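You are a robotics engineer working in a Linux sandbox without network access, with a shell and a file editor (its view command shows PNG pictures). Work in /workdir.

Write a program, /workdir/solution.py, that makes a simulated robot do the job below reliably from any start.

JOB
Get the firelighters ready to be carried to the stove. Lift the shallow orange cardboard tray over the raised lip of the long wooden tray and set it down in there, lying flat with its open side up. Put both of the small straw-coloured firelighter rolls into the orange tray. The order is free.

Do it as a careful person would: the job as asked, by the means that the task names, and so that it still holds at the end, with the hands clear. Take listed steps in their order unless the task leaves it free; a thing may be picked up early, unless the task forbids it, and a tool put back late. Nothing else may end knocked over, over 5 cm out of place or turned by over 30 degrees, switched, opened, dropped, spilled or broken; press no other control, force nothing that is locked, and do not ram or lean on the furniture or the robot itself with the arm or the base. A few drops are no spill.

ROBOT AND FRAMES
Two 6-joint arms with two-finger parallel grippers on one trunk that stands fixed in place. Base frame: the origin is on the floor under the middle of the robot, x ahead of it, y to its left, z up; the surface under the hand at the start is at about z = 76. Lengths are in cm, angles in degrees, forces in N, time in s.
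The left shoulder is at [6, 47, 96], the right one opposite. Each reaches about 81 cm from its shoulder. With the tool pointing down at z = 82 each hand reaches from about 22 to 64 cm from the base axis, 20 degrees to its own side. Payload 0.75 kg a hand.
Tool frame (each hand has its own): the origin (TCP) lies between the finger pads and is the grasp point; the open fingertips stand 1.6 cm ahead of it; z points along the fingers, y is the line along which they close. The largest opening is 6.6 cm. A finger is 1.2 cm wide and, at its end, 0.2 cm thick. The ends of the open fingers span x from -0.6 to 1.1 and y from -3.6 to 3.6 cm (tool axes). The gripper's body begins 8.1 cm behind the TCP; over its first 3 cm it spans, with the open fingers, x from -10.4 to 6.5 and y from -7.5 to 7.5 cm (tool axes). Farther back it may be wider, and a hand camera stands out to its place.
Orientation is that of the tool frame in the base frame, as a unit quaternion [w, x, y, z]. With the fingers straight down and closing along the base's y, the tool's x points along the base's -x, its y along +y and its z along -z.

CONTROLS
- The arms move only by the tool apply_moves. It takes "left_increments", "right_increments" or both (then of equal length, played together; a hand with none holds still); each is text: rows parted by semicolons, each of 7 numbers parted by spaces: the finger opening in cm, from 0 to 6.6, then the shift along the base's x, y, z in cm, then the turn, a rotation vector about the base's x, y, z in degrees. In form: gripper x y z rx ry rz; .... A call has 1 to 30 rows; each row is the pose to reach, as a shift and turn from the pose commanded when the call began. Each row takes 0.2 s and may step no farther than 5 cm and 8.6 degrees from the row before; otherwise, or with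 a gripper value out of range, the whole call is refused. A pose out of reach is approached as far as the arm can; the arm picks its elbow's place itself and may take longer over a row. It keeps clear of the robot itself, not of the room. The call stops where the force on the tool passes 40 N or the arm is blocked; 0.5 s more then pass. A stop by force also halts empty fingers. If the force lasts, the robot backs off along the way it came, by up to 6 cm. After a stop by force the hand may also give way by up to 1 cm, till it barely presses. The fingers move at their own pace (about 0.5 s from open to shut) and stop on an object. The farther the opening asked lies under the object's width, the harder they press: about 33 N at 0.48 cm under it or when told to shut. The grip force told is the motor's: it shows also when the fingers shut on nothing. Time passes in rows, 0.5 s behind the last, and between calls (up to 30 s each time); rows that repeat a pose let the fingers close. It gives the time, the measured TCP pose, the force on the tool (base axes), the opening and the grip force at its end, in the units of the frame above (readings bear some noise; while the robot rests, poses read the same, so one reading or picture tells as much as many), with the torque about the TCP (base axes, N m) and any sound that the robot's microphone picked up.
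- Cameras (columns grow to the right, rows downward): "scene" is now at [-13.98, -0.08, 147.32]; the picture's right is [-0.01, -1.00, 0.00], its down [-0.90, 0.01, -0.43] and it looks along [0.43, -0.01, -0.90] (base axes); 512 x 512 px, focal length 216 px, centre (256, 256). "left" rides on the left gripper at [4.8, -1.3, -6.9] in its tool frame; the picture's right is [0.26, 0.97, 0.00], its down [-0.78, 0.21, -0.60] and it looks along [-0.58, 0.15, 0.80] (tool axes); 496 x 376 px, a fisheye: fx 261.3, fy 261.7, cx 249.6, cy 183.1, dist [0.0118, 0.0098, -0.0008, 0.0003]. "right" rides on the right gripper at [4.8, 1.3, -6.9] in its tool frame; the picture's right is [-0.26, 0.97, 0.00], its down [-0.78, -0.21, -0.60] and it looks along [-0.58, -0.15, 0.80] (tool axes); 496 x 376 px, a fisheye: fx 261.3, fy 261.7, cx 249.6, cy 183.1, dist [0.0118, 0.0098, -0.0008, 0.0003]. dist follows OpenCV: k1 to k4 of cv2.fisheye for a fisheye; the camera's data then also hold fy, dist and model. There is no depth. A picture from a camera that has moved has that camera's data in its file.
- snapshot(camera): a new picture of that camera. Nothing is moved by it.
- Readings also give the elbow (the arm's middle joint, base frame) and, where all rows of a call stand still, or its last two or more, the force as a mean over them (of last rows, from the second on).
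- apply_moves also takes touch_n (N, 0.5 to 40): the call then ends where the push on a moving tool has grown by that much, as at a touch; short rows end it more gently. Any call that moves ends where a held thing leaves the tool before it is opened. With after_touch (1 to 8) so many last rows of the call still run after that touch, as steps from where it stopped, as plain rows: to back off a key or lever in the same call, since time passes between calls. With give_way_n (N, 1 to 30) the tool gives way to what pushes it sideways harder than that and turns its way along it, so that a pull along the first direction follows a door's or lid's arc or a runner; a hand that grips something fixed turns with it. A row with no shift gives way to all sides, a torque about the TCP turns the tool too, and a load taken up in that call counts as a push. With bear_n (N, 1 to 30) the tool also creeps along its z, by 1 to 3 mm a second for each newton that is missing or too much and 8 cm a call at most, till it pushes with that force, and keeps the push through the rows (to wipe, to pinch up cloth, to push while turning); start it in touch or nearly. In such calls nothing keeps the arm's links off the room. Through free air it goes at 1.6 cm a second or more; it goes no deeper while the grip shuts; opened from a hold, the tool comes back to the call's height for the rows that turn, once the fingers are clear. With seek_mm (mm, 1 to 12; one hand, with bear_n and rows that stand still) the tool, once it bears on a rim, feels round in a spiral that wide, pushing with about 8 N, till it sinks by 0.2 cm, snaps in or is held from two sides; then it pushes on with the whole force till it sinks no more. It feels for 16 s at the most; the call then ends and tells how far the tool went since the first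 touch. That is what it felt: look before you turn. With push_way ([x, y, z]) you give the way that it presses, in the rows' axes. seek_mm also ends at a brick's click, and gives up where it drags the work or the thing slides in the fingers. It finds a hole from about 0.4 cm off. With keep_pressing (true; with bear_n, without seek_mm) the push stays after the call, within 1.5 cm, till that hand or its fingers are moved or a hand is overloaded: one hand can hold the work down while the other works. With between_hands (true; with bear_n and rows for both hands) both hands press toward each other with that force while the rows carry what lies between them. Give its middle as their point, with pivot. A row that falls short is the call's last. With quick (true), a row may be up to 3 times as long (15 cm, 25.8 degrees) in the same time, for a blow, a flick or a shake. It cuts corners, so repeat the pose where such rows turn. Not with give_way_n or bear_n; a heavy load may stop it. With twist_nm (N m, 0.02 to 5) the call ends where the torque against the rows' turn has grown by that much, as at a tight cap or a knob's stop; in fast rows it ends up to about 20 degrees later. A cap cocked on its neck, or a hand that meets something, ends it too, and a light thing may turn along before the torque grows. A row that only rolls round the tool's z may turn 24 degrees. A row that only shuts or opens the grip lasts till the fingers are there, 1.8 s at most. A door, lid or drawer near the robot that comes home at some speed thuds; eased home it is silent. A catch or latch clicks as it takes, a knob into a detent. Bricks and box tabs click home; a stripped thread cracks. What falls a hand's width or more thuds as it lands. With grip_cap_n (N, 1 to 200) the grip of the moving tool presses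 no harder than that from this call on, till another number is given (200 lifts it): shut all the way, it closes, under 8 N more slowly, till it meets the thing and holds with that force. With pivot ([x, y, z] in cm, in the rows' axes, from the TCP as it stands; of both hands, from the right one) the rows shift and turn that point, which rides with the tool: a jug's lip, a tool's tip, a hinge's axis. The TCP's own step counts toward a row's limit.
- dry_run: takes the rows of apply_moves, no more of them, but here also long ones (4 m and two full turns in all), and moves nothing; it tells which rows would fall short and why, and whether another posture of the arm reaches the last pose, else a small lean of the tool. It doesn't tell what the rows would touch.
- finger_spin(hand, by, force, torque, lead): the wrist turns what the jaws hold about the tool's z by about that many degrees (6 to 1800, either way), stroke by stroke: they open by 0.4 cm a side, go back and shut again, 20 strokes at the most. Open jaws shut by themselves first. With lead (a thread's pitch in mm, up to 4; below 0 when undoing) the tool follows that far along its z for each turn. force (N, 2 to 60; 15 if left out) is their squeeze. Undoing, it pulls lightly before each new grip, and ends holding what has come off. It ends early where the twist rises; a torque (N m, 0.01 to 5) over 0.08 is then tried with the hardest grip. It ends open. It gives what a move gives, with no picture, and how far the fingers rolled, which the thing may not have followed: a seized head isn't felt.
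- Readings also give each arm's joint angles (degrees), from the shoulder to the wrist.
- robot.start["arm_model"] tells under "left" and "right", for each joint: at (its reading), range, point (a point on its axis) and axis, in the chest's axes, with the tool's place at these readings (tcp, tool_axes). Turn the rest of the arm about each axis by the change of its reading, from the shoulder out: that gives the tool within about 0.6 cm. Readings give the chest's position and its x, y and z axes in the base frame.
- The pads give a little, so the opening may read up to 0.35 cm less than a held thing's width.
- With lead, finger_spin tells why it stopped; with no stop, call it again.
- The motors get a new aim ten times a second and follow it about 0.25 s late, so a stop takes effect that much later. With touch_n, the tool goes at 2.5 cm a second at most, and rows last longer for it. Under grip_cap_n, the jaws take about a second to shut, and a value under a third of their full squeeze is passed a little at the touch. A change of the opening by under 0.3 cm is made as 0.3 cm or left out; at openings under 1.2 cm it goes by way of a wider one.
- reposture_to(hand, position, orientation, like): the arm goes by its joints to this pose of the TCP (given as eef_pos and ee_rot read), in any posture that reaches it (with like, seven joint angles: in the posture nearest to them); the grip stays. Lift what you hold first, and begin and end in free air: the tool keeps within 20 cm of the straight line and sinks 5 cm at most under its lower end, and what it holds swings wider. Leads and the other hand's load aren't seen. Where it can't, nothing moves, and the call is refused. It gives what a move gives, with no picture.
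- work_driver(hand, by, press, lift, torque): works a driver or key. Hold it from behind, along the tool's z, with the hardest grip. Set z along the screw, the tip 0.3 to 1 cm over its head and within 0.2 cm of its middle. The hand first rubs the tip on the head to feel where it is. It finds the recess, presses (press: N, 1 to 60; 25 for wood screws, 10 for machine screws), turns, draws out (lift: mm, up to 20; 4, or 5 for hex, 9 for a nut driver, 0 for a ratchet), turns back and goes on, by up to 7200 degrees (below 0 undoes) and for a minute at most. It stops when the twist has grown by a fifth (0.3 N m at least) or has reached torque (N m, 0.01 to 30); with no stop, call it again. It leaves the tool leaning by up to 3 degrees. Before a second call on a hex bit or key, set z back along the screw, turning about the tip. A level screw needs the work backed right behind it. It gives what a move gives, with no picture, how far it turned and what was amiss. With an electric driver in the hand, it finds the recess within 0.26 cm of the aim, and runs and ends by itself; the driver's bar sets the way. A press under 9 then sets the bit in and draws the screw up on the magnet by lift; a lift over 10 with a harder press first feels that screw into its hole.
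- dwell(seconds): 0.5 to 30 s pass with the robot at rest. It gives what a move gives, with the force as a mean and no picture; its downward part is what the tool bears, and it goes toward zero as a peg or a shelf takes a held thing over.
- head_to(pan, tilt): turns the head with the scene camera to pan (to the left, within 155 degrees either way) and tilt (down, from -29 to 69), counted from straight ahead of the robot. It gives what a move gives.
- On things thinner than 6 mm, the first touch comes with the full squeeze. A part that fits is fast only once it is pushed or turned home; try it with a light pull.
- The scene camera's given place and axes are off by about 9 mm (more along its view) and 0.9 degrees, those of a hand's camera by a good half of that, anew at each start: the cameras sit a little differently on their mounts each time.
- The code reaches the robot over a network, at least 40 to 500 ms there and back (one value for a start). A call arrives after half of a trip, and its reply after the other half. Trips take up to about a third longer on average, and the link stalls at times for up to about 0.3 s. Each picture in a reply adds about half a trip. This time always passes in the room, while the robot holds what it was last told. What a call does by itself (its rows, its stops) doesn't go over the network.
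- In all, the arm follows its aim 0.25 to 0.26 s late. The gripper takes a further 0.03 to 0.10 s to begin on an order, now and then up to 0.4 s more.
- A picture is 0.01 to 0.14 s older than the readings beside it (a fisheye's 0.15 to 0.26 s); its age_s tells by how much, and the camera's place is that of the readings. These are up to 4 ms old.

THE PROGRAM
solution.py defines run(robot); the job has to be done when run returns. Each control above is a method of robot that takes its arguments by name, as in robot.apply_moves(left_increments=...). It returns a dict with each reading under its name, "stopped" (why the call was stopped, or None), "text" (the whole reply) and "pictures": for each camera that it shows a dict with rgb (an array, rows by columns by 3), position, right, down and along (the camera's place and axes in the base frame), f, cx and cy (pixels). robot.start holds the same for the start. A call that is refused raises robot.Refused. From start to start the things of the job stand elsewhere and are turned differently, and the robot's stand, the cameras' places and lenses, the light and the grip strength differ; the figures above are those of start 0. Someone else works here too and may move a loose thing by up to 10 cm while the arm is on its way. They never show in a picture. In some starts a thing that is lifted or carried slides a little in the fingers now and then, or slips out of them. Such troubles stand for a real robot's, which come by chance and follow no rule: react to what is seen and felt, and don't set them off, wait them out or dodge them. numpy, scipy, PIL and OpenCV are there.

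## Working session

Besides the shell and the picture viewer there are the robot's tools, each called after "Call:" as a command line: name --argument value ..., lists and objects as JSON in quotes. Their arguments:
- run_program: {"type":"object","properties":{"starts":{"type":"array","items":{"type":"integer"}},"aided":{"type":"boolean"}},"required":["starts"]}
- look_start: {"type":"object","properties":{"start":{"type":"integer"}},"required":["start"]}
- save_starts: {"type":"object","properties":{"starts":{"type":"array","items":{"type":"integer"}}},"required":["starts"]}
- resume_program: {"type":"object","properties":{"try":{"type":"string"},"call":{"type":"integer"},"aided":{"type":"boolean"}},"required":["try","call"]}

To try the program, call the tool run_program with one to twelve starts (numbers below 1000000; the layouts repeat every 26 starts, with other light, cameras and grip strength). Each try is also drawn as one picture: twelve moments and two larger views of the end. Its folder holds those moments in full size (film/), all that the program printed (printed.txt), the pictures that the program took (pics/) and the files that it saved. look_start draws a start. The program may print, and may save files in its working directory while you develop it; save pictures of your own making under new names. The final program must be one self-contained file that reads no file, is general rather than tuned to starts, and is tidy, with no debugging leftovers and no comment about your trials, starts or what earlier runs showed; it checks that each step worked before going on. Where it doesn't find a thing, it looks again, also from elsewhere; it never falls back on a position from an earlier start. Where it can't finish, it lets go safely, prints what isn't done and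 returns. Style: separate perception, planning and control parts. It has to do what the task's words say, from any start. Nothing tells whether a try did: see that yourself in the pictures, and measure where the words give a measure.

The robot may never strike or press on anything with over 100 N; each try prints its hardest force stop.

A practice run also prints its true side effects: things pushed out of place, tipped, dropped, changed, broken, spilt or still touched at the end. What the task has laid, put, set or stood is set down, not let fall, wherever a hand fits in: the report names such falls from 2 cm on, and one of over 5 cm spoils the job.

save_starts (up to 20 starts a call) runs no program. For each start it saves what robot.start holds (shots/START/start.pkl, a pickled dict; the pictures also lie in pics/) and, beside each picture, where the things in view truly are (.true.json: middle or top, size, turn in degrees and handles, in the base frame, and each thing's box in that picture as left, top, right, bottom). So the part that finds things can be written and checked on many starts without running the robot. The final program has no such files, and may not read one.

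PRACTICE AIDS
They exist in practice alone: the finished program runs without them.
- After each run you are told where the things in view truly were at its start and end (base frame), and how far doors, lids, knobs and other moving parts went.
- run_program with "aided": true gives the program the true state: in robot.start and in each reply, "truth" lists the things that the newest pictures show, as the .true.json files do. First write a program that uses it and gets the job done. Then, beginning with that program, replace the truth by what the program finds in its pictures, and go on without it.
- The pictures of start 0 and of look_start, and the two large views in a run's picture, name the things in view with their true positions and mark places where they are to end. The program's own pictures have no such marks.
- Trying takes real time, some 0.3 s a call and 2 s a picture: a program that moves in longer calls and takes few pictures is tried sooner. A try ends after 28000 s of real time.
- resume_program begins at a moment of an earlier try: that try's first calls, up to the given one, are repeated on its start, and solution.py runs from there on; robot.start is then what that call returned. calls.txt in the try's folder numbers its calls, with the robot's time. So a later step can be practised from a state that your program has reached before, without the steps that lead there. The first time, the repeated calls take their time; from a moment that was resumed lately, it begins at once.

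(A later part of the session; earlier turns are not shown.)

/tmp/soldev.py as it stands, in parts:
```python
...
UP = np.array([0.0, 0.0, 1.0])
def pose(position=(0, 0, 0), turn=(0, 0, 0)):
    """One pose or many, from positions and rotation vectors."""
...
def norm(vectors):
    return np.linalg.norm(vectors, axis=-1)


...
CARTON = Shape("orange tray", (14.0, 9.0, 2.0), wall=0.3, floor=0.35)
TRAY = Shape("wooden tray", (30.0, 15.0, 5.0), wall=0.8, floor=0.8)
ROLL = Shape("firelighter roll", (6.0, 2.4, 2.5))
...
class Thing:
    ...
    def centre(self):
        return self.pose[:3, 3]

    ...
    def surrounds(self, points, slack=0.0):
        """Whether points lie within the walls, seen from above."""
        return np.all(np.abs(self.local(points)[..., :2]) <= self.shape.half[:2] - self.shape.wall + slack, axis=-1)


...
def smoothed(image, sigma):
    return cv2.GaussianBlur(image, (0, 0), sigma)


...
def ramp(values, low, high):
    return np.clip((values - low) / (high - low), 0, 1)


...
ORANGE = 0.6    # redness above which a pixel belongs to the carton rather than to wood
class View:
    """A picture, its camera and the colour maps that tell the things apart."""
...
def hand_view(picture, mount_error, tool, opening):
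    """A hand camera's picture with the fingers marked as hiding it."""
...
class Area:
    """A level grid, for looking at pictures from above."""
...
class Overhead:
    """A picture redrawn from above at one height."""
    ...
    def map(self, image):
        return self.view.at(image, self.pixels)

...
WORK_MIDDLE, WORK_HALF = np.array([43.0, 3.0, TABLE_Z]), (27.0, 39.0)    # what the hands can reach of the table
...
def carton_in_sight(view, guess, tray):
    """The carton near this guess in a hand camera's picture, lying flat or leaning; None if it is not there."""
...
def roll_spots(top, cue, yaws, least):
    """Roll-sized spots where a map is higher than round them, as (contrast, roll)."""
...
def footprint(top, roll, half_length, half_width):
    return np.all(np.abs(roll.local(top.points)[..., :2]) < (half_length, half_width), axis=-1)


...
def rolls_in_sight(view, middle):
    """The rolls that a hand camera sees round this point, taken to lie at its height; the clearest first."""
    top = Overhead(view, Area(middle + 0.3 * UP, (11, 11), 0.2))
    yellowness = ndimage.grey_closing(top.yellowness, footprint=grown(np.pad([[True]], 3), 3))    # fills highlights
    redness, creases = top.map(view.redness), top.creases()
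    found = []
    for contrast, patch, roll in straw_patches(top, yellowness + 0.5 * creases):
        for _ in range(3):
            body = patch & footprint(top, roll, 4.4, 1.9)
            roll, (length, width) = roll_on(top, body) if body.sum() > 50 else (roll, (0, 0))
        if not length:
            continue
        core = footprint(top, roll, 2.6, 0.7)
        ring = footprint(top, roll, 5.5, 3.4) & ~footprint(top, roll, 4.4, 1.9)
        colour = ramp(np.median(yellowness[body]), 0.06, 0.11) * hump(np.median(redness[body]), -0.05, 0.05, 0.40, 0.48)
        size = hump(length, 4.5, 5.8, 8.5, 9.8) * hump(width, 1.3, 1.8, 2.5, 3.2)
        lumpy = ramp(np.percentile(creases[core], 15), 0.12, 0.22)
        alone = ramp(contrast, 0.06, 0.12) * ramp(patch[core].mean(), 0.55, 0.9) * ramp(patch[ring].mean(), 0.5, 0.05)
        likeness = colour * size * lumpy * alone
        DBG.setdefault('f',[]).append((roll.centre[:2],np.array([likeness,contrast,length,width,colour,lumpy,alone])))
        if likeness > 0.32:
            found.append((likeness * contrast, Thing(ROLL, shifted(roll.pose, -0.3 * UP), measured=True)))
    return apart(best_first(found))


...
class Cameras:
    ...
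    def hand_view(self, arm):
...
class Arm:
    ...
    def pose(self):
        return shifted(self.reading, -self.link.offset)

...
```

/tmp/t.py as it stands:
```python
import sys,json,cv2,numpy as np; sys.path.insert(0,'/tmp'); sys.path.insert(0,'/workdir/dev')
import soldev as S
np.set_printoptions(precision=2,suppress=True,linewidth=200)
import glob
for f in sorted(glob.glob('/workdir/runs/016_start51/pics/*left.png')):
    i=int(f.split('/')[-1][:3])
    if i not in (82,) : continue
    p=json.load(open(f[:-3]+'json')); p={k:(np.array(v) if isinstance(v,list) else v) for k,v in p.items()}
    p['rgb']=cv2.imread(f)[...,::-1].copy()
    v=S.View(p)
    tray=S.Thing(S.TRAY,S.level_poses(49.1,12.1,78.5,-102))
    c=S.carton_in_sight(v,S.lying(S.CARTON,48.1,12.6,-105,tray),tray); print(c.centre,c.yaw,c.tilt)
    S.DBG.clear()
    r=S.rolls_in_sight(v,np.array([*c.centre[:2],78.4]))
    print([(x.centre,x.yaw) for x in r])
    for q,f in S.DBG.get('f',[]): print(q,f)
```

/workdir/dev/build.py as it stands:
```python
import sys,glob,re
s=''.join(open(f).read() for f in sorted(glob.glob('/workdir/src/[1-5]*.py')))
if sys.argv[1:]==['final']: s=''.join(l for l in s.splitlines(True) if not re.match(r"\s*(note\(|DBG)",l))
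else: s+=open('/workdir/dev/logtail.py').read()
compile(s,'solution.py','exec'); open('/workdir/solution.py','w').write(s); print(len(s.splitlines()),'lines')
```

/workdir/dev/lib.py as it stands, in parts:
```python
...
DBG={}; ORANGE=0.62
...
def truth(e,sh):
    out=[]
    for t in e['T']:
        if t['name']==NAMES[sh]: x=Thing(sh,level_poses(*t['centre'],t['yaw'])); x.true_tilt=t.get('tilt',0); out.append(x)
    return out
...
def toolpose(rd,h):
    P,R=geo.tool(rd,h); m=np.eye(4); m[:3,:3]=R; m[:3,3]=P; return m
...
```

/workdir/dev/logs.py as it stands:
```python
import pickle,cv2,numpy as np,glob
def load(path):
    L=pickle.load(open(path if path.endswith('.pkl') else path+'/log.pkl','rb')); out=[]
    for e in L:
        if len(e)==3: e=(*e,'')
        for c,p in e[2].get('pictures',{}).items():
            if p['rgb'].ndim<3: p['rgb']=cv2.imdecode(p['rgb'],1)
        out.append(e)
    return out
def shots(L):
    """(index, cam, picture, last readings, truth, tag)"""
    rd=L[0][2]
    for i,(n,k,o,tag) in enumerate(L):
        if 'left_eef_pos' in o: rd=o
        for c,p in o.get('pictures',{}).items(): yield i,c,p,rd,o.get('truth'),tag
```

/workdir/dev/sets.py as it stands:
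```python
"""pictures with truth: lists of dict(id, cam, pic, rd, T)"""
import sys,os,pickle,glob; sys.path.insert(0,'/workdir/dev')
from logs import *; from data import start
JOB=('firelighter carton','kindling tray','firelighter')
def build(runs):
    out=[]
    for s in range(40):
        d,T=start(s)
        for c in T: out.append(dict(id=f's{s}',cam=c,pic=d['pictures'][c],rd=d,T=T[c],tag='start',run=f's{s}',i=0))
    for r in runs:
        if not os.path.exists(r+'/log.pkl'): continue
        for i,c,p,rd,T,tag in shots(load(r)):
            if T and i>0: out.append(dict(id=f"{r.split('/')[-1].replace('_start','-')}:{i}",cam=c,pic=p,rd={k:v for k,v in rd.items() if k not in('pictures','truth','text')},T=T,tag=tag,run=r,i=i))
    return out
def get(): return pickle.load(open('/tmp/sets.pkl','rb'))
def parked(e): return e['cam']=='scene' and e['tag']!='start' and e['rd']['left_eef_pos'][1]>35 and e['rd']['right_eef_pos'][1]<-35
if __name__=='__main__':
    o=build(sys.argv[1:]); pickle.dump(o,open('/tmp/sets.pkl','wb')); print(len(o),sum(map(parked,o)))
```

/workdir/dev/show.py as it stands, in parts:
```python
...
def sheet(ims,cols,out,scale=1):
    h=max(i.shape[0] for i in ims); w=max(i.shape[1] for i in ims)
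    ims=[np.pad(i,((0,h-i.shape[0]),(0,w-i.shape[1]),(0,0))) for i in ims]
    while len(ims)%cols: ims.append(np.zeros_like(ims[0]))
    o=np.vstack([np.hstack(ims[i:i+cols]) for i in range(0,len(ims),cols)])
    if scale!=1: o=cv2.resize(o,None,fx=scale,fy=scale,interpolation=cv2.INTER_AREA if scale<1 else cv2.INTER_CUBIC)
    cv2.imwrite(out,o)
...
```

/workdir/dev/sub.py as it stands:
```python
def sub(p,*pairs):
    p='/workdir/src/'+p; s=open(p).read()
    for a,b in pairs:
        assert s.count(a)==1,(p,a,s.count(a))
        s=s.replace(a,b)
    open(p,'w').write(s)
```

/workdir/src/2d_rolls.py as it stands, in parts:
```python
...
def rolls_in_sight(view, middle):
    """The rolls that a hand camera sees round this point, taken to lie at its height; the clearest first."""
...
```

```bash
cd /workdir && sed -i "s/np.array(\[likeness,contrast,length,width,colour,lumpy,alone\])/np.array([likeness,contrast,length,width,colour,lumpy,alone,np.median(yellowness[body]),np.median(redness[body])])/" src/2d_rolls.py && python dev/build.py && cp solution.py /tmp/soldev.py && python dev/build.py final && sed -i 's/precision=2/precision=3/' /tmp/t.py && python /tmp/t.py; cat dev/t_roll3.py; ls -la /tmp/sets.pkl; ls runs | cut -c1-3 | uniq -c
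```

```text
1819 lines
1751 lines
[48.571 12.078 78.282] -101.80340466268433 1.57234420181497
[]
[49.117 15.05 ] [0.295 0.263 7.332 2.214 0.295 1.    1.    0.096 0.447]
[54.089 19.403] [ 0.     0.08   4.708  2.466  0.     0.784  0.339 -0.011  0.547]
from lib import *
import pickle
from multiprocessing import Pool
D=get()
def one(k):
    e=D[k]; rng=np.random.default_rng(k); R=[];F=[];M=[]
    if e['cam']=='scene' or e['tag']=='start': return R,F,M
    tp=toolpose(e['rd'],e['cam']); T=truth(e,ROLL)
    if tp[2,3]<80.0 or tp[2,3]>92 or e['rd'][e['cam']+'_grip_force']>3: return R,F,M
    v=view(D,e); DBG['f']=[]
    tr=truth(e,TRAY) or [Thing(TRAY,pose((200,0,78.5)))]
    r=min(T,key=lambda r:norm(r.centre-tp[:3,3]),default=None)
    near=r is not None and norm((r.centre-tp[:3,3])[:2])<4.5
    S=rolls_in_sight(v,r.centre+[*rng.normal(0,1,2),0] if near else np.array([*tp[:2,3],77.25]))
    def feat(x): return min(DBG['f'],key=lambda f:norm(f[0]-x.centre[:2]))[1]
    if near and not any(norm((x.centre-r.centre)[:2])<3.2 for x in S): M.append((e['id'],[(p.round(1),f) for p,f in DBG['f'] if norm(p-r.centre[:2])<3.5]))
    for x in S:
        d=min([norm((x.centre-t.centre)[:2]) for t in T],default=9)
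        if near and norm((x.centre-r.centre)[:2])<3.2: R.append((e['id'],np.array([*feat(x),*(x.centre-r.centre)[:2],dyaw(x,r)])))
        elif d>4: F.append((e['id'],feat(x),x.centre))
    return R,F,M
if __name__=='__main__':
    cv2.setNumThreads(1)
    with Pool(2) as p: O=p.map(one,range(len(D)),8)
    R,F,M=([x for o in O for x in o[i]] for i in range(3))
    pickle.dump((R,F,M),open('/tmp/rf.pkl','wb'))
    np.set_printoptions(precision=3); print(len(R),len(F),len(M)); print(np.percentile([r[1] for r in R],[0,3,10,50,90,97,100],0))
    if F: print(np.percentile([r[1] for r in F],[0,10,50,90,100],0))
    for r in sorted(R,key=lambda r:r[1][0])[:4]: print('T',r)
    for r in sorted(F,key=lambda r:-r[1][0])[:10]: print('F',r)
    for m in M: print('M',m[0],*[f for p,f in m[1]])
-rw-r--r-- 1 agent agent 1087557687 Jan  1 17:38 /tmp/sets.pkl
      1 003
      1 004
      4 005
      8 006
      1 007
      4 008
      7 009
      6 010
      8 011
      8 012
      1 013
      1 014
     12 015
     12 016
```

```bash
cd /workdir && cat dev/lib.py; PYTHONPATH=dev python - <<'E'
from sub import sub
sub('2d_rolls.py',("np.median(yellowness[body]),np.median(redness[body])])","np.median(yellowness[body]),np.median(redness[body]),np.mean(redness[ring]>ORANGE)])"))
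E
cat > dev/t_incarton.py <<'E'
from lib import *
import pickle,glob
from logs import load,shots
from multiprocessing import Pool
def one(r):
    out=[]
    try: L=load(r)
    except Exception: return out
    for i,c,p,rd,T,tag in shots(L):
        if c=='scene' or not T or 'inspect' not in tag: continue
        e=dict(T=T,rd=rd,cam=c,pic=p); ca=truth(e,CARTON); R=truth(e,ROLL)
        if not ca: continue
        ca=ca[0]; v=hand_view(p,np.zeros(3),toolpose(rd,c),rd[c+'_finger_gap'])
        tr=truth(e,TRAY) or [Thing(TRAY,pose((200,0,78.5)))]
        seen=carton_in_sight(v,ca,tr[0])
        if seen is None: out.append((r[14:],i,'nocarton',None)); continue
        off=(seen.centre-ca.centre)*(1,1,0); DBG['f']=[]
        S=rolls_in_sight(v,ca.centre+off+0.6*UP); F=DBG['f']
        for x in R:
            if ca.surrounds(x.centre):
                m=[f for q,f in F if norm(q-(x.centre+off)[:2])<2.2]
                out.append((r[14:],i,'T',max(m,key=lambda f:f[0]) if m else None))
        for q,f in F:
            if all(norm(q-(x.centre+off)[:2])>3.0 for x in R): out.append((r[14:],i,'Fin' if ca.surrounds(np.array([*q,78])-off) else 'Fout',f))
    return out
if __name__=='__main__':
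    cv2.setNumThreads(1)
    with Pool(2) as p: O=sum(p.map(one,sorted(glob.glob('/workdir/runs/0*'))),[])
    np.set_printoptions(precision=2,suppress=True,linewidth=200)
    print('likeness contrast length width colour lumpy alone yellow red ring')
    for k in ('T','Fin','Fout'):
        A=np.array([o[3] for o in O if o[2]==k and o[3] is not None]); print(k,len(A))
        if len(A): print(np.percentile(A,[0,3,10,50,90,97,100],0))
    print([o[:3] for o in O if o[3] is None])
    for o in sorted([o for o in O if o[2]=='T' and o[3] is not None],key=lambda o:o[3][0])[:8]: print(*o)
    for o in sorted([o for o in O if o[2][0]=='F'],key=lambda o:(-o[3][0],-o[3][-1]))[:6]: print(*o)
    for o in sorted([o for o in O if o[2][0]=='F'],key=lambda o:-o[3][-1])[:10]: print(*o)
E
cd dev && time python t_incarton.py
```

```text
import glob,sys,time
sys.path.insert(0,'/workdir/dev')
DBG={}; ORANGE=0.62
for f in sorted(glob.glob('/workdir/src/[1-4]*.py')): exec(compile(open(f).read(),f,'exec'))
from sets import get,parked; from show import sheet,lab; import geo
np.set_printoptions(precision=2,suppress=True,linewidth=200)
NAMES={CARTON:'firelighter carton',TRAY:'kindling tray',ROLL:'firelighter'}
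def truth(e,sh):
    out=[]
    for t in e['T']:
        if t['name']==NAMES[sh]: x=Thing(sh,level_poses(*t['centre'],t['yaw'])); x.true_tilt=t.get('tilt',0); out.append(x)
    return out
def dyaw(a,b): return (a.yaw-b.yaw+90)%180-90
def outline(im,view,th,col,s=1):
    c=th.corners
    for i in range(8):
        for b in (1,2,4):
            if not i&b: cv2.polylines(im,[np.round(((view.project(np.linspace(c[i],c[i|b],12))+.5)*s-.5)*16).astype(np.int32)],False,col,1,cv2.LINE_AA,4)
def toolpose(rd,h):
    P,R=geo.tool(rd,h); m=np.eye(4); m[:3,:3]=R; m[:3,3]=P; return m
_M={}
def mount(D,e):
    k=(e['run'],e['cam'])
    if k not in _M:
        S=[x for x in D if x['run']==e['run'] and x['cam']==e['cam'] and x['rd'][e['cam']+'_finger_gap']>6.5][:2]
        _M[k]=measure_mount_error([x['pic'] for x in S],toolpose(S[-1]['rd'],e['cam'])) if S else None
    return _M[k]
def view(D,e):
    if e['cam']=='scene': return View(e['pic'])
    m=mount(D,e); return hand_view(e['pic'],np.zeros(3) if m is None else m,toolpose(e['rd'],e['cam']),e['rd'][e['cam']+'_finger_gap'])
def dim(v,label):
    im=v.rgb.astype(np.uint8).copy(); im[v.hidden]=im[v.hidden]//2+np.array([0,0,70],np.uint8); return lab(im,label)
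likeness contrast length width colour lumpy alone yellow red ring
T 141
[[0.62 0.2  5.72 1.98 0.62 0.84 0.81 0.09 0.07 0.55]
 [0.9  0.22 6.41 2.04 1.   1.   1.   0.12 0.09 0.6 ]
 [1.   0.24 6.55 2.08 1.   1.   1.   0.14 0.13 0.62]
 [1.   0.29 6.98 2.22 1.   1.   1.   0.17 0.28 0.71]
 [1.   0.33 7.41 2.4  1.   1.   1.   0.19 0.35 0.76]
 [1.   0.35 7.75 2.47 1.   1.   1.   0.21 0.36 0.79]
 [1.   0.36 7.92 2.57 1.   1.   1.   0.23 0.37 0.85]]
Fin 1
[[0.45 0.24 8.14 2.82 1.   1.   0.82 0.15 0.35 0.74]
 [0.45 0.24 8.14 2.82 1.   1.   0.82 0.15 0.35 0.74]
 [0.45 0.24 8.14 2.82 1.   1.   0.82 0.15 0.35 0.74]
 [0.45 0.24 8.14 2.82 1.   1.   0.82 0.15 0.35 0.74]
 [0.45 0.24 8.14 2.82 1.   1.   0.82 0.15 0.35 0.74]
 [0.45 0.24 8.14 2.82 1.   1.   0.82 0.15 0.35 0.74]
 [0.45 0.24 8.14 2.82 1.   1.   0.82 0.15 0.35 0.74]]
Fout 413
[[0.   0.06 4.34 1.46 0.   0.   0.   0.01 0.05 0.  ]
 [0.   0.06 4.98 1.99 0.   0.   0.   0.02 0.22 0.  ]
 [0.   0.06 5.66 2.47 0.   0.   0.02 0.03 0.29 0.  ]
 [0.   0.07 7.38 3.2  0.   0.   0.14 0.05 0.47 0.34]
 [0.   0.11 8.44 3.47 1.   0.23 0.68 0.12 0.5  0.47]
 [0.   0.15 8.84 3.54 1.   0.55 0.97 0.21 0.51 0.54]
 [0.11 0.26 9.53 3.65 1.   0.9  1.   0.27 0.53 0.59]]
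[]
010_start4 145 T [0.62 0.26 6.78 2.47 0.62 1.   1.   0.09 0.16 0.71]
008_start4 150 T [0.78 0.22 6.48 2.46 0.78 1.   1.   0.1  0.1  0.75]
010_start4 99 T [0.81 0.2  7.64 2.38 0.99 1.   0.81 0.11 0.08 0.73]
010_start10 83 T [0.84 0.32 7.36 2.28 1.   0.84 1.   0.2  0.12 0.85]
012_start29 68 T [0.9  0.23 7.53 2.57 1.   1.   1.   0.16 0.35 0.73]
012_start16 92 T [0.91 0.24 7.1  2.04 1.   0.91 1.   0.15 0.09 0.75]
015_start42 91 T [0.93 0.33 5.72 2.51 1.   1.   1.   0.17 0.3  0.55]
010_start10 83 T [0.99 0.29 7.92 2.51 1.   1.   1.   0.22 0.26 0.8 ]
014_start29 30 Fin [0.45 0.24 8.14 2.82 1.   1.   0.82 0.15 0.35 0.74]
008_start0 28 Fout [0.11 0.11 6.41 2.78 0.28 0.84 0.79 0.08 0.41 0.  ]
010_start9 70 Fout [0.03 0.26 5.74 2.96 1.   0.1  1.   0.27 0.23 0.  ]
010_start9 90 Fout [0.01 0.24 5.69 2.94 1.   0.03 1.   0.24 0.23 0.  ]
015_start34 45 Fout [0.01 0.08 7.96 2.26 0.06 0.37 0.3  0.08 0.46 0.  ]
015_start34 64 Fout [0.01 0.08 7.79 2.38 0.07 0.22 0.38 0.08 0.46 0.  ]
014_start29 30 Fin [0.45 0.24 8.14 2.82 1.   1.   0.82 0.15 0.35 0.74]
015_start29 45 Fout [0.   0.09 7.7  3.03 0.   0.21 0.39 0.04 0.5  0.59]
011_start22 43 Fout [0.   0.08 8.29 3.43 0.   0.09 0.2  0.04 0.48 0.58]
011_start21 64 Fout [0.   0.1  6.63 3.41 0.   0.   0.51 0.06 0.5  0.58]
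012_start29 45 Fout [0.   0.09 8.07 3.09 0.   0.3  0.49 0.03 0.5  0.58]
011_start21 86 Fout [0.   0.08 6.09 3.35 0.   0.   0.29 0.03 0.52 0.57]
011_start22 64 Fout [0.   0.07 8.36 3.55 0.   0.24 0.06 0.03 0.48 0.57]
010_start10 44 Fout [0.   0.08 8.52 3.21 0.   0.03 0.15 0.05 0.45 0.56]
010_start10 44 Fout [0.   0.09 8.12 3.25 0.   0.   0.53 0.06 0.46 0.56]
010_start10 63 Fout [0.   0.08 8.36 3.34 0.   0.   0.14 0.05 0.45 0.56]
real	0m19.487s
user	0m32.650s
sys	0m0.824s
```

```bash
cd /workdir && PYTHONPATH=dev python - <<'E'
from sub import sub
sub('2d_rolls.py',("np.mean(redness[ring]>ORANGE)])","np.mean(redness[ring]>ORANGE),np.median(redness[ring]),np.median(yellowness[ring])])"))
E
python dev/build.py && cp solution.py /tmp/soldev.py && python dev/build.py final && cat > /tmp/t.py <<'E'
import sys,json,cv2,numpy as np; sys.path.insert(0,'/tmp'); sys.path.insert(0,'/workdir/dev')
import soldev as S
np.set_printoptions(precision=2,suppress=True,linewidth=200)
for i,m in ((64,(29.1,.8)),(66,(29.1,.8)),(94,(29.3,-8.5)),(97,(29.3,-8.5))):
    f=f'/workdir/runs/016_start51/pics/{i:03d}_left.png'
    p=json.load(open(f[:-3]+'json')); p={k:(np.array(v) if isinstance(v,list) else v) for k,v in p.items()}
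    p['rgb']=cv2.imread(f)[...,::-1].copy()
    v=S.View(p); S.DBG.clear()
    r=S.rolls_in_sight(v,np.array([*m,77.25]))
    for q,f in S.DBG.get('f',[]):
        if f[0]>.05: print(i,q,f)
E
python /tmp/t.py; cd dev; time python t_roll3.py | cut -c1-200
```

```text
1819 lines
1751 lines
64 [29.04 -0.42] [0.51 0.13 8.12 2.26 0.51 1.   1.   0.12 0.44 0.   0.55 0.  ]
64 [29.06 -0.57] [0.52 0.13 8.04 2.2  0.52 1.   1.   0.12 0.44 0.   0.55 0.  ]
64 [29.82 -7.45] [0.13 0.13 6.73 2.59 0.32 0.95 0.48 0.11 0.45 0.   0.55 0.01]
66 [29.18 -2.5 ] [0.1  0.1  8.71 2.29 0.24 1.   0.51 0.08 0.44 0.   0.54 0.01]
66 [29.05 -0.72] [0.46 0.12 7.97 2.19 0.47 1.   0.98 0.1  0.43 0.   0.54 0.  ]
94 [ 28.87 -10.08] [0.53 0.11 7.35 2.27 0.58 1.   0.91 0.11 0.43 0.   0.54 0.02]
97 [28.86 -9.81] [0.45 0.12 7.5  2.2  0.45 1.   0.99 0.11 0.44 0.   0.54 0.01]
313 1 2
[[  0.397   0.103   5.804   1.68    0.756   0.456   0.591   0.098   0.049   0.      0.05   -0.178  -1.394  -2.509 -23.57 ]
 [  0.74    0.127   6.329   1.947   1.      1.      0.894   0.128   0.078   0.      0.214  -0.166  -1.014  -1.543 -10.115]
 [  1.      0.144   6.537   2.041   1.      1.      1.      0.141   0.184   0.      0.419  -0.154  -0.774  -1.117  -6.372]
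 [  1.      0.196   6.887   2.162   1.      1.      1.      0.163   0.3     0.      0.475   0.027  -0.062  -0.099  -1.799]
 [  1.      0.302   7.351   2.292   1.      1.      1.      0.201   0.355   0.718   0.697   0.059   0.464   0.944   1.614]
 [  1.      0.319   7.862   2.414   1.      1.      1.      0.223   0.374   0.746   0.705   0.071   0.777   1.215   4.167]
 [  1.      0.36    8.407   2.611   1.      1.      1.      0.267   0.404   0.803   0.719   0.09    1.228   1.922  10.733]]
[[0.71  0.115 8.127 2.461 1.    0.804 0.884 0.143 0.351 0.    0.44  0.055]
 [0.71  0.115 8.127 2.461 1.    0.804 0.884 0.143 0.351 0.    0.44  0.055]
 [0.71  0.115 8.127 2.461 1.    0.804 0.884 0.143 0.351 0.    0.44  0.055]
 [0.71  0.115 8.127 2.461 1.    0.804 0.884 0.143 0.351 0.    0.44  0.055]
 [0.71  0.115 8.127 2.461 1.    0.804 0.884 0.143 0.351 0.    0.44  0.055]]
T ('008-4:123', array([ 0.397,  0.106,  8.359,  2.417,  1.   ,  0.672,  0.591,  0.149,  0.21 ,  0.   ,  0.475,  0.06 , -0.583,  0.111, -2.672]))
T ('009-14:18', array([0.456, 0.126, 7.35 , 1.988, 1.   , 0.456, 1.   , 0.16 , 0.217, 0.   , 0.364, 0.06 , 0.15 , 0.888, 1.62 ]))
T ('008-4:129', array([ 0.561,  0.129,  7.033,  2.611,  1.   ,  1.   ,  0.667,  0.158,  0.102,  0.   ,  0.482,  0.072, -0.381, -0.074,  5.578]))
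T ('012-16:76', array([ 0.659,  0.153,  7.352,  2.195,  1.   ,  0.659,  1.   ,  0.15 ,  0.287,  0.   ,  0.447,  0.032, -1.139, -1.698, -1.779]))
F ('005-7:38', array([0.71 , 0.115, 8.127, 2.461, 1.   , 0.804, 0.884, 0.143, 0.351, 0.   , 0.44 , 0.055]), array([21.316,  6.041, 77.3  ]))
M 005-7:38 [0.674 0.12  8.211 2.288 1.    0.691 0.975 0.148 0.34  0.    0.449 0.062]
M 010-32:59 [0.25  0.096 6.196 2.431 1.    1.    0.25  0.186 0.083 0.    0.424 0.101]
real	0m43.145s
user	1m14.567s
sys	0m2.327s
```

```bash
cd /workdir && cat dev/data.py; ls shots | wc -l
```

```text
import pickle,json,os,numpy as np
def start(s):
    d=pickle.load(open(f'/workdir/shots/{s}/start.pkl','rb')); T={}
    for c in ['scene','left','right']:
        T[c]=json.load(open(f'/workdir/shots/{s}/pics/000_{c}.true.json'))['things']
    return d,T
def named(T,n): return [t for t in T if t['name']==n]
40
```

Call:
save_starts --starts '[1000,1001,1002,1003,1004,1005,1006,1007,1008,1009,1010,1011,1012,1013,1014,1015,1016,1017,1018,1019]'

```text
shots/1000: start.pkl, pics/000_scene.true.json, pics/000_right.true.json, pics/000_left.true.json
shots/1001: start.pkl, pics/000_scene.true.json, pics/000_right.true.json, pics/000_left.true.json
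shots/1002: start.pkl, pics/000_scene.true.json, pics/000_right.true.json, pics/000_left.true.json
shots/1003: start.pkl, pics/000_scene.true.json, pics/000_right.true.json, pics/000_left.true.json
shots/1004: start.pkl, pics/000_scene.true.json, pics/000_right.true.json, pics/000_left.true.json
shots/1005: start.pkl, pics/000_scene.true.json, pics/000_right.true.json, pics/000_left.true.json
shots/1006: start.pkl, pics/000_scene.true.json, pics/000_right.true.json, pics/000_left.true.json
shots/1007: start.pkl, pics/000_scene.true.json, pics/000_right.true.json, pics/000_left.true.json
shots/1008: start.pkl, pics/000_scene.true.json, pics/000_right.true.json, pics/000_left.true.json
shots/1009: start.pkl, pics/000_scene.true.json, pics/000_right.true.json, pics/000_left.true.json
shots/1010: start.pkl, pics/000_scene.true.json, pics/000_right.true.json, pics/000_left.true.json
shots/1011: start.pkl, pics/000_scene.true.json, pics/000_right.true.json, pics/000_left.true.json
shots/1012: start.pkl, pics/000_scene.true.json, pics/000_right.true.json, pics/000_left.true.json
shots/1013: start.pkl, pics/000_scene.true.json, pics/000_right.true.json, pics/000_left.true.json
shots/1014: start.pkl, pics/000_scene.true.json, pics/000_right.true.json, pics/000_left.true.json
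shots/1015: start.pkl, pics/000_scene.true.json, pics/000_right.true.json, pics/000_left.true.json
shots/1016: start.pkl, pics/000_scene.true.json, pics/000_right.true.json, pics/000_left.true.json
shots/1017: start.pkl, pics/000_scene.true.json, pics/000_right.true.json, pics/000_left.true.json
shots/1018: start.pkl, pics/000_scene.true.json, pics/000_right.true.json, pics/000_left.true.json
shots/1019: start.pkl, pics/000_scene.true.json, pics/000_right.true.json, pics/000_left.true.json
```

```bash
cd /workdir && cat > dev/t_cast.py <<'E'
from lib import *
import json,os,re
def pic(f):
    p=json.load(open(f[:-3]+'json')); p={k:(np.array(v) if isinstance(v,list) else v) for k,v in p.items()}
    p['rgb']=cv2.imread(f)[...,::-1].copy(); return p
dirs={int(d.split('/')[-1]):d for d in glob.glob('/workdir/shots/*')}
dirs.update({int(d.split('start')[-1]):d for d in glob.glob('/workdir/runs/01[5-9]*')})
def stats(v):
    top=Overhead(v,Area(WORK_MIDDLE,(14,30),0.5)); red=top.map(v.redness); w=top.map(v.warmth); r=top.map(v.rgb[...,0])
    wood=top.seen&(w>0.25)&(r<248)&(red>0.25)&(red<0.64)
    ora=top.seen&ndimage.binary_erosion(red>np.median(red[wood])+0.11,iterations=3)&(w>.4)&(r<248)
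    return np.array([np.median(red[wood]),np.median(top.yellowness[wood]),np.median(w[wood]),wood.mean(),np.median(red[ora]) if ora.sum()>30 else np.nan])
if __name__=='__main__':
    R={}
    for s,d in sorted(dirs.items()):
        for c in ('left','right','scene'): R[s,c]=stats(View(pic(f'{d}/pics/000_{c}.png')))
    for c in ('left','right','scene'):
        A=np.array([v for k,v in R.items() if k[1]==c]); print(c,len(A)); print(np.nanpercentile(A,[0,5,25,50,75,95,100],0))
        K=sorted([k for k in R if k[1]==c],key=lambda k:R[k][0])
        for k in K[:4]+K[-4:]: print(k,R[k])
E
cd dev && python t_cast.py
```

```text
left 76
[[ 0.38 -0.03  0.32  0.15  0.62]
 [ 0.42  0.    0.35  0.22  0.64]
 [ 0.46  0.03  0.37  0.39  0.67]
 [ 0.47  0.04  0.39  0.5   0.69]
 [ 0.49  0.05  0.41  0.65  0.7 ]
 [ 0.51  0.07  0.45  0.81  0.72]
 [ 0.57  0.08  0.48  0.88  0.72]]
(1019, 'left') [0.38 0.08 0.32 0.28 0.67]
(1018, 'left') [0.4  0.08 0.4  0.21  nan]
(11, 'left') [0.41 0.08 0.37 0.64 0.62]
(1013, 'left') [0.42 0.07 0.38 0.48 0.62]
(21, 'left') [0.52 0.01 0.41 0.45 0.72]
(40, 'left') [0.53 0.   0.44 0.32  nan]
(51, 'left') [ 0.55 -0.01  0.48  0.88  0.71]
(1011, 'left') [ 0.57 -0.03  0.48  0.41   nan]
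right 76
[[ 0.41 -0.03  0.33  0.1   0.63]
 [ 0.44  0.02  0.36  0.17  0.64]
 [ 0.46  0.03  0.38  0.27  0.67]
 [ 0.48  0.04  0.4   0.37  0.69]
 [ 0.49  0.05  0.43  0.5   0.7 ]
 [ 0.5   0.06  0.48  0.65  0.72]
 [ 0.52  0.08  0.54  0.77  0.73]]
(1013, 'right') [0.41 0.08 0.37 0.47 0.63]
(1000, 'right') [0.43 0.06 0.37 0.48 0.64]
(1016, 'right') [0.44 0.04 0.36 0.26 0.69]
(22, 'right') [0.44 0.06 0.42 0.39 0.69]
(40, 'right') [ 0.5  -0.01  0.33  0.29  0.68]
(25, 'right') [0.51 0.03 0.48 0.12 0.72]
(1009, 'right') [ 0.52 -0.03  0.35  0.31   nan]
(1003, 'right') [0.52 0.   0.39 0.77 0.71]
scene 76
[[ 0.42 -0.    0.32  0.15  0.64]
 [ 0.44  0.01  0.32  0.23  0.65]
 [ 0.46  0.02  0.34  0.34  0.67]
 [ 0.48  0.03  0.38  0.48  0.69]
 [ 0.49  0.04  0.42  0.59  0.7 ]
 [ 0.52  0.05  0.46  0.75  0.71]
 [ 0.54  0.07  0.5   0.86  0.72]]
(1019, 'scene') [0.42 0.05 0.33 0.55 0.66]
(17, 'scene') [0.43 0.05 0.32 0.38 0.65]
(45, 'scene') [0.43 0.07 0.39 0.59 0.64]
(29, 'scene') [0.43 0.05 0.36 0.76 0.67]
(9, 'scene') [0.53 0.01 0.46 0.38  nan]
(1011, 'scene') [0.53 0.02 0.44 0.41  nan]
(22, 'scene') [0.53 0.01 0.44 0.32  nan]
(26, 'scene') [ 0.54 -0.    0.43  0.76  0.71]
```

```bash
cd /workdir && cat > dev/t_cast2.py <<'E'
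from lib import *
from t_cast import pic
from logs import load,shots
from multiprocessing import Pool
import pickle
def gain(p):
    v=View(p); top=Overhead(v,Area(WORK_MIDDLE,(14,30),0.5))
    r,g,b=(top.map(smoothed(v.rgb[...,k],1.0)) for k in range(3)); red=top.map(v.redness)
    wood=top.seen&(top.map(v.warmth)>0.25)&(r<248)&(red>0.25)&(red<0.64)
    return np.median(((r-0.475*(r-b+8))/g)[wood])
def tinted(p,g):
    rgb=p['rgb'].astype(np.float32); rgb[...,1]*=1+(g-1)*ramp(rgb[...,1],255,225); return dict(p,rgb=rgb)
def one(r):
    out=[]
    try: L=load(r)
    except Exception: return out
    if len(L[0][2].get('pictures',{}))<3: return out
    G={c:gain(p) for c,p in L[0][2]['pictures'].items()}
    for i,c,p,rd,T,tag in shots(L):
        if not T or i==0: continue
        e=dict(T=T,rd=rd,cam=c,pic=p); row=[]
        if c!='scene' and rd[c+'_grip_force']>3: continue
        if c=='scene' and not(rd['left_eef_pos'][1]>35 and rd['right_eef_pos'][1]<-35): continue
        tp=toolpose(rd,c) if c!='scene' else None
        for g in (1,G[c]):
            v=View(tinted(p,g)) if c=='scene' else hand_view(tinted(p,g),np.zeros(3),tp,rd[c+'_finger_gap']); res={}
            for x in truth(e,ROLL):
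                if x.centre[2]>77.6 or (tp is not None and norm((x.centre-tp[:3,3])[:2])>4.5): continue
                if c=='scene':
                    top=Overhead(v,Area(x.centre,(5,5),.4)); S=roll_spots(top,top.yellowness,np.arange(0,180,15),0.02)
                    if not S: continue
                    y=max(S,key=lambda s:s[0])[1]; core=footprint(top,y,2.6,.9)
                    res['roll']=[np.percentile(top.yellowness[core],80),top.map(v.redness)[core].mean()]
                else:
                    DBG['f']=[]; rolls_in_sight(v,x.centre); m=[f for q,f in DBG['f'] if norm(q-x.centre[:2])<3]
                    if m: f=max(m,key=lambda f:f[0]); res['roll']=[f[7],f[8],f[10],f[11],f[0]]
            for x in truth(e,CARTON):
                if tp is not None and norm((x.centre-tp[:3,3])[:2])>9: continue
                top=Overhead(v,Area(x.centre,(12,12),.4)); red=top.map(v.redness)
                a=footprint(top,x,5,2.5)&top.seen; b=~footprint(top,x,9.5,7)&top.seen&(top.map(v.rgb[...,0])<248)
                if a.sum()>50 and b.sum()>50: res['carton']=[np.percentile(red[a],60),np.median(red[b])]
            row.append(res)
        for k in row[0]:
            if k in row[1]: out.append((k,c=='scene',r[14:],i,G[c],row[0][k],row[1][k]))
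    return out
if __name__=='__main__':
    cv2.setNumThreads(1)
    with Pool(2) as p: O=sum(p.map(one,sorted(glob.glob('/workdir/runs/0*'))),[])
    np.set_printoptions(precision=3,suppress=True,linewidth=200)
    for k in ('roll','carton'):
        for sc in (False,True):
            S=[o for o in O if o[0]==k and o[1]==sc]; print(k,'scene' if sc else 'hand',len(S))
            for j in (5,6):
                A=np.array([o[j] for o in S]); print('  std',A.std(0),'p1',np.percentile(A,1,0),'p50',np.median(A,0),'p99',np.percentile(A,99,0))
    print(np.percentile([o[4] for o in O],[0,5,50,95,100]))
    for s in (1011,1019,1018,1013,1009): print(s,[round(float(gain(pic(f'/workdir/shots/{s}/pics/000_{c}.png'))),3) for c in ('left','right','scene')])
    print(51,gain(pic('/workdir/runs/016_start51/pics/000_left.png')))
E
cd dev && time python t_cast2.py
```

```text
roll hand 309
  std [0.026 0.068 0.078 0.021 0.11 ] p1 [ 0.118  0.064  0.057 -0.     0.476] p50 [0.161 0.319 0.462 0.037 1.   ] p99 [0.243 0.391 0.519 0.095 1.   ]
  std [0.028 0.065 0.079 0.024 0.122] p1 [ 0.116  0.063  0.054 -0.004  0.411] p50 [0.164 0.317 0.467 0.036 1.   ] p99 [0.247 0.373 0.504 0.106 1.   ]
roll scene 265
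  std [0.025 0.065] p1 [0.11  0.032] p50 [0.162 0.216] p99 [0.209 0.366]
  std [0.03  0.054] p1 [0.104 0.081] p50 [0.164 0.21 ] p99 [0.221 0.331]
carton hand 393
  std [0.022 0.036] p1 [0.61  0.334] p50 [0.686 0.474] p99 [0.718 0.521]
  std [0.026 0.029] p1 [0.58  0.347] p50 [0.688 0.473] p99 [0.717 0.515]
carton scene 322
  std [0.033 0.089] p1 [0.539 0.14 ] p50 [0.664 0.482] p99 [0.704 0.54 ]
  std [0.035 0.081] p1 [0.55  0.163] p50 [0.663 0.48 ] p99 [0.704 0.504]
[0.971 0.977 0.999 1.04  1.048]
1011 [1.098, 1.018, 1.04]
1019 [0.953, 0.995, 0.974]
1018 [0.953, 1.001, 1.003]
1013 [0.964, 0.96, 1.0]
1009 [1.017, 1.041, 0.996]
51 1.0655537/workdir/dev/t_cast2.py:10: RuntimeWarning: divide by zero encountered in divide
  return np.median(((r-0.475*(r-b+8))/g)[wood])
/workdir/dev/t_cast2.py:10: RuntimeWarning: divide by zero encountered in divide
  return np.median(((r-0.475*(r-b+8))/g)[wood])
/workdir/dev/t_cast2.py:10: RuntimeWarning: divide by zero encountered in divide
  return np.median(((r-0.475*(r-b+8))/g)[wood])

real	1m6.309s
user	1m58.880s
sys	0m1.118s
```

```bash
cd /workdir/dev && cat > /tmp/t2.py <<'E'
import sys; sys.path.insert(0,'/workdir/dev')
from t_cast2 import *
ims=[[],[]]
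for f in ('shots/1011/pics/000_left.png','runs/016_start51/pics/000_left.png','shots/1019/pics/000_left.png','shots/1013/pics/000_right.png'):
    p=pic('/workdir/'+f); g=gain(p); ge=g-np.clip(g-1,-.02,.02)
    for k,q in enumerate((p,tinted(p,ge))):
        v=View(q); im=np.clip(q['rgb'],0,255).astype(np.uint8).copy(); m=(v.redness>ORANGE)&~v.hidden
        im[m&~ndimage.binary_erosion(m,iterations=2)]=(0,0,255); ims[k].append(lab(im,f[6:16]+f' {ge if k else 1:.3f}'))
sheet(ims[0]+ims[1],4,'/workdir/v/a.png',.75)
E
python /tmp/t2.py
```

```text
/workdir/dev/t_cast2.py:10: RuntimeWarning: divide by zero encountered in divide
  return np.median(((r-0.475*(r-b+8))/g)[wood])
```

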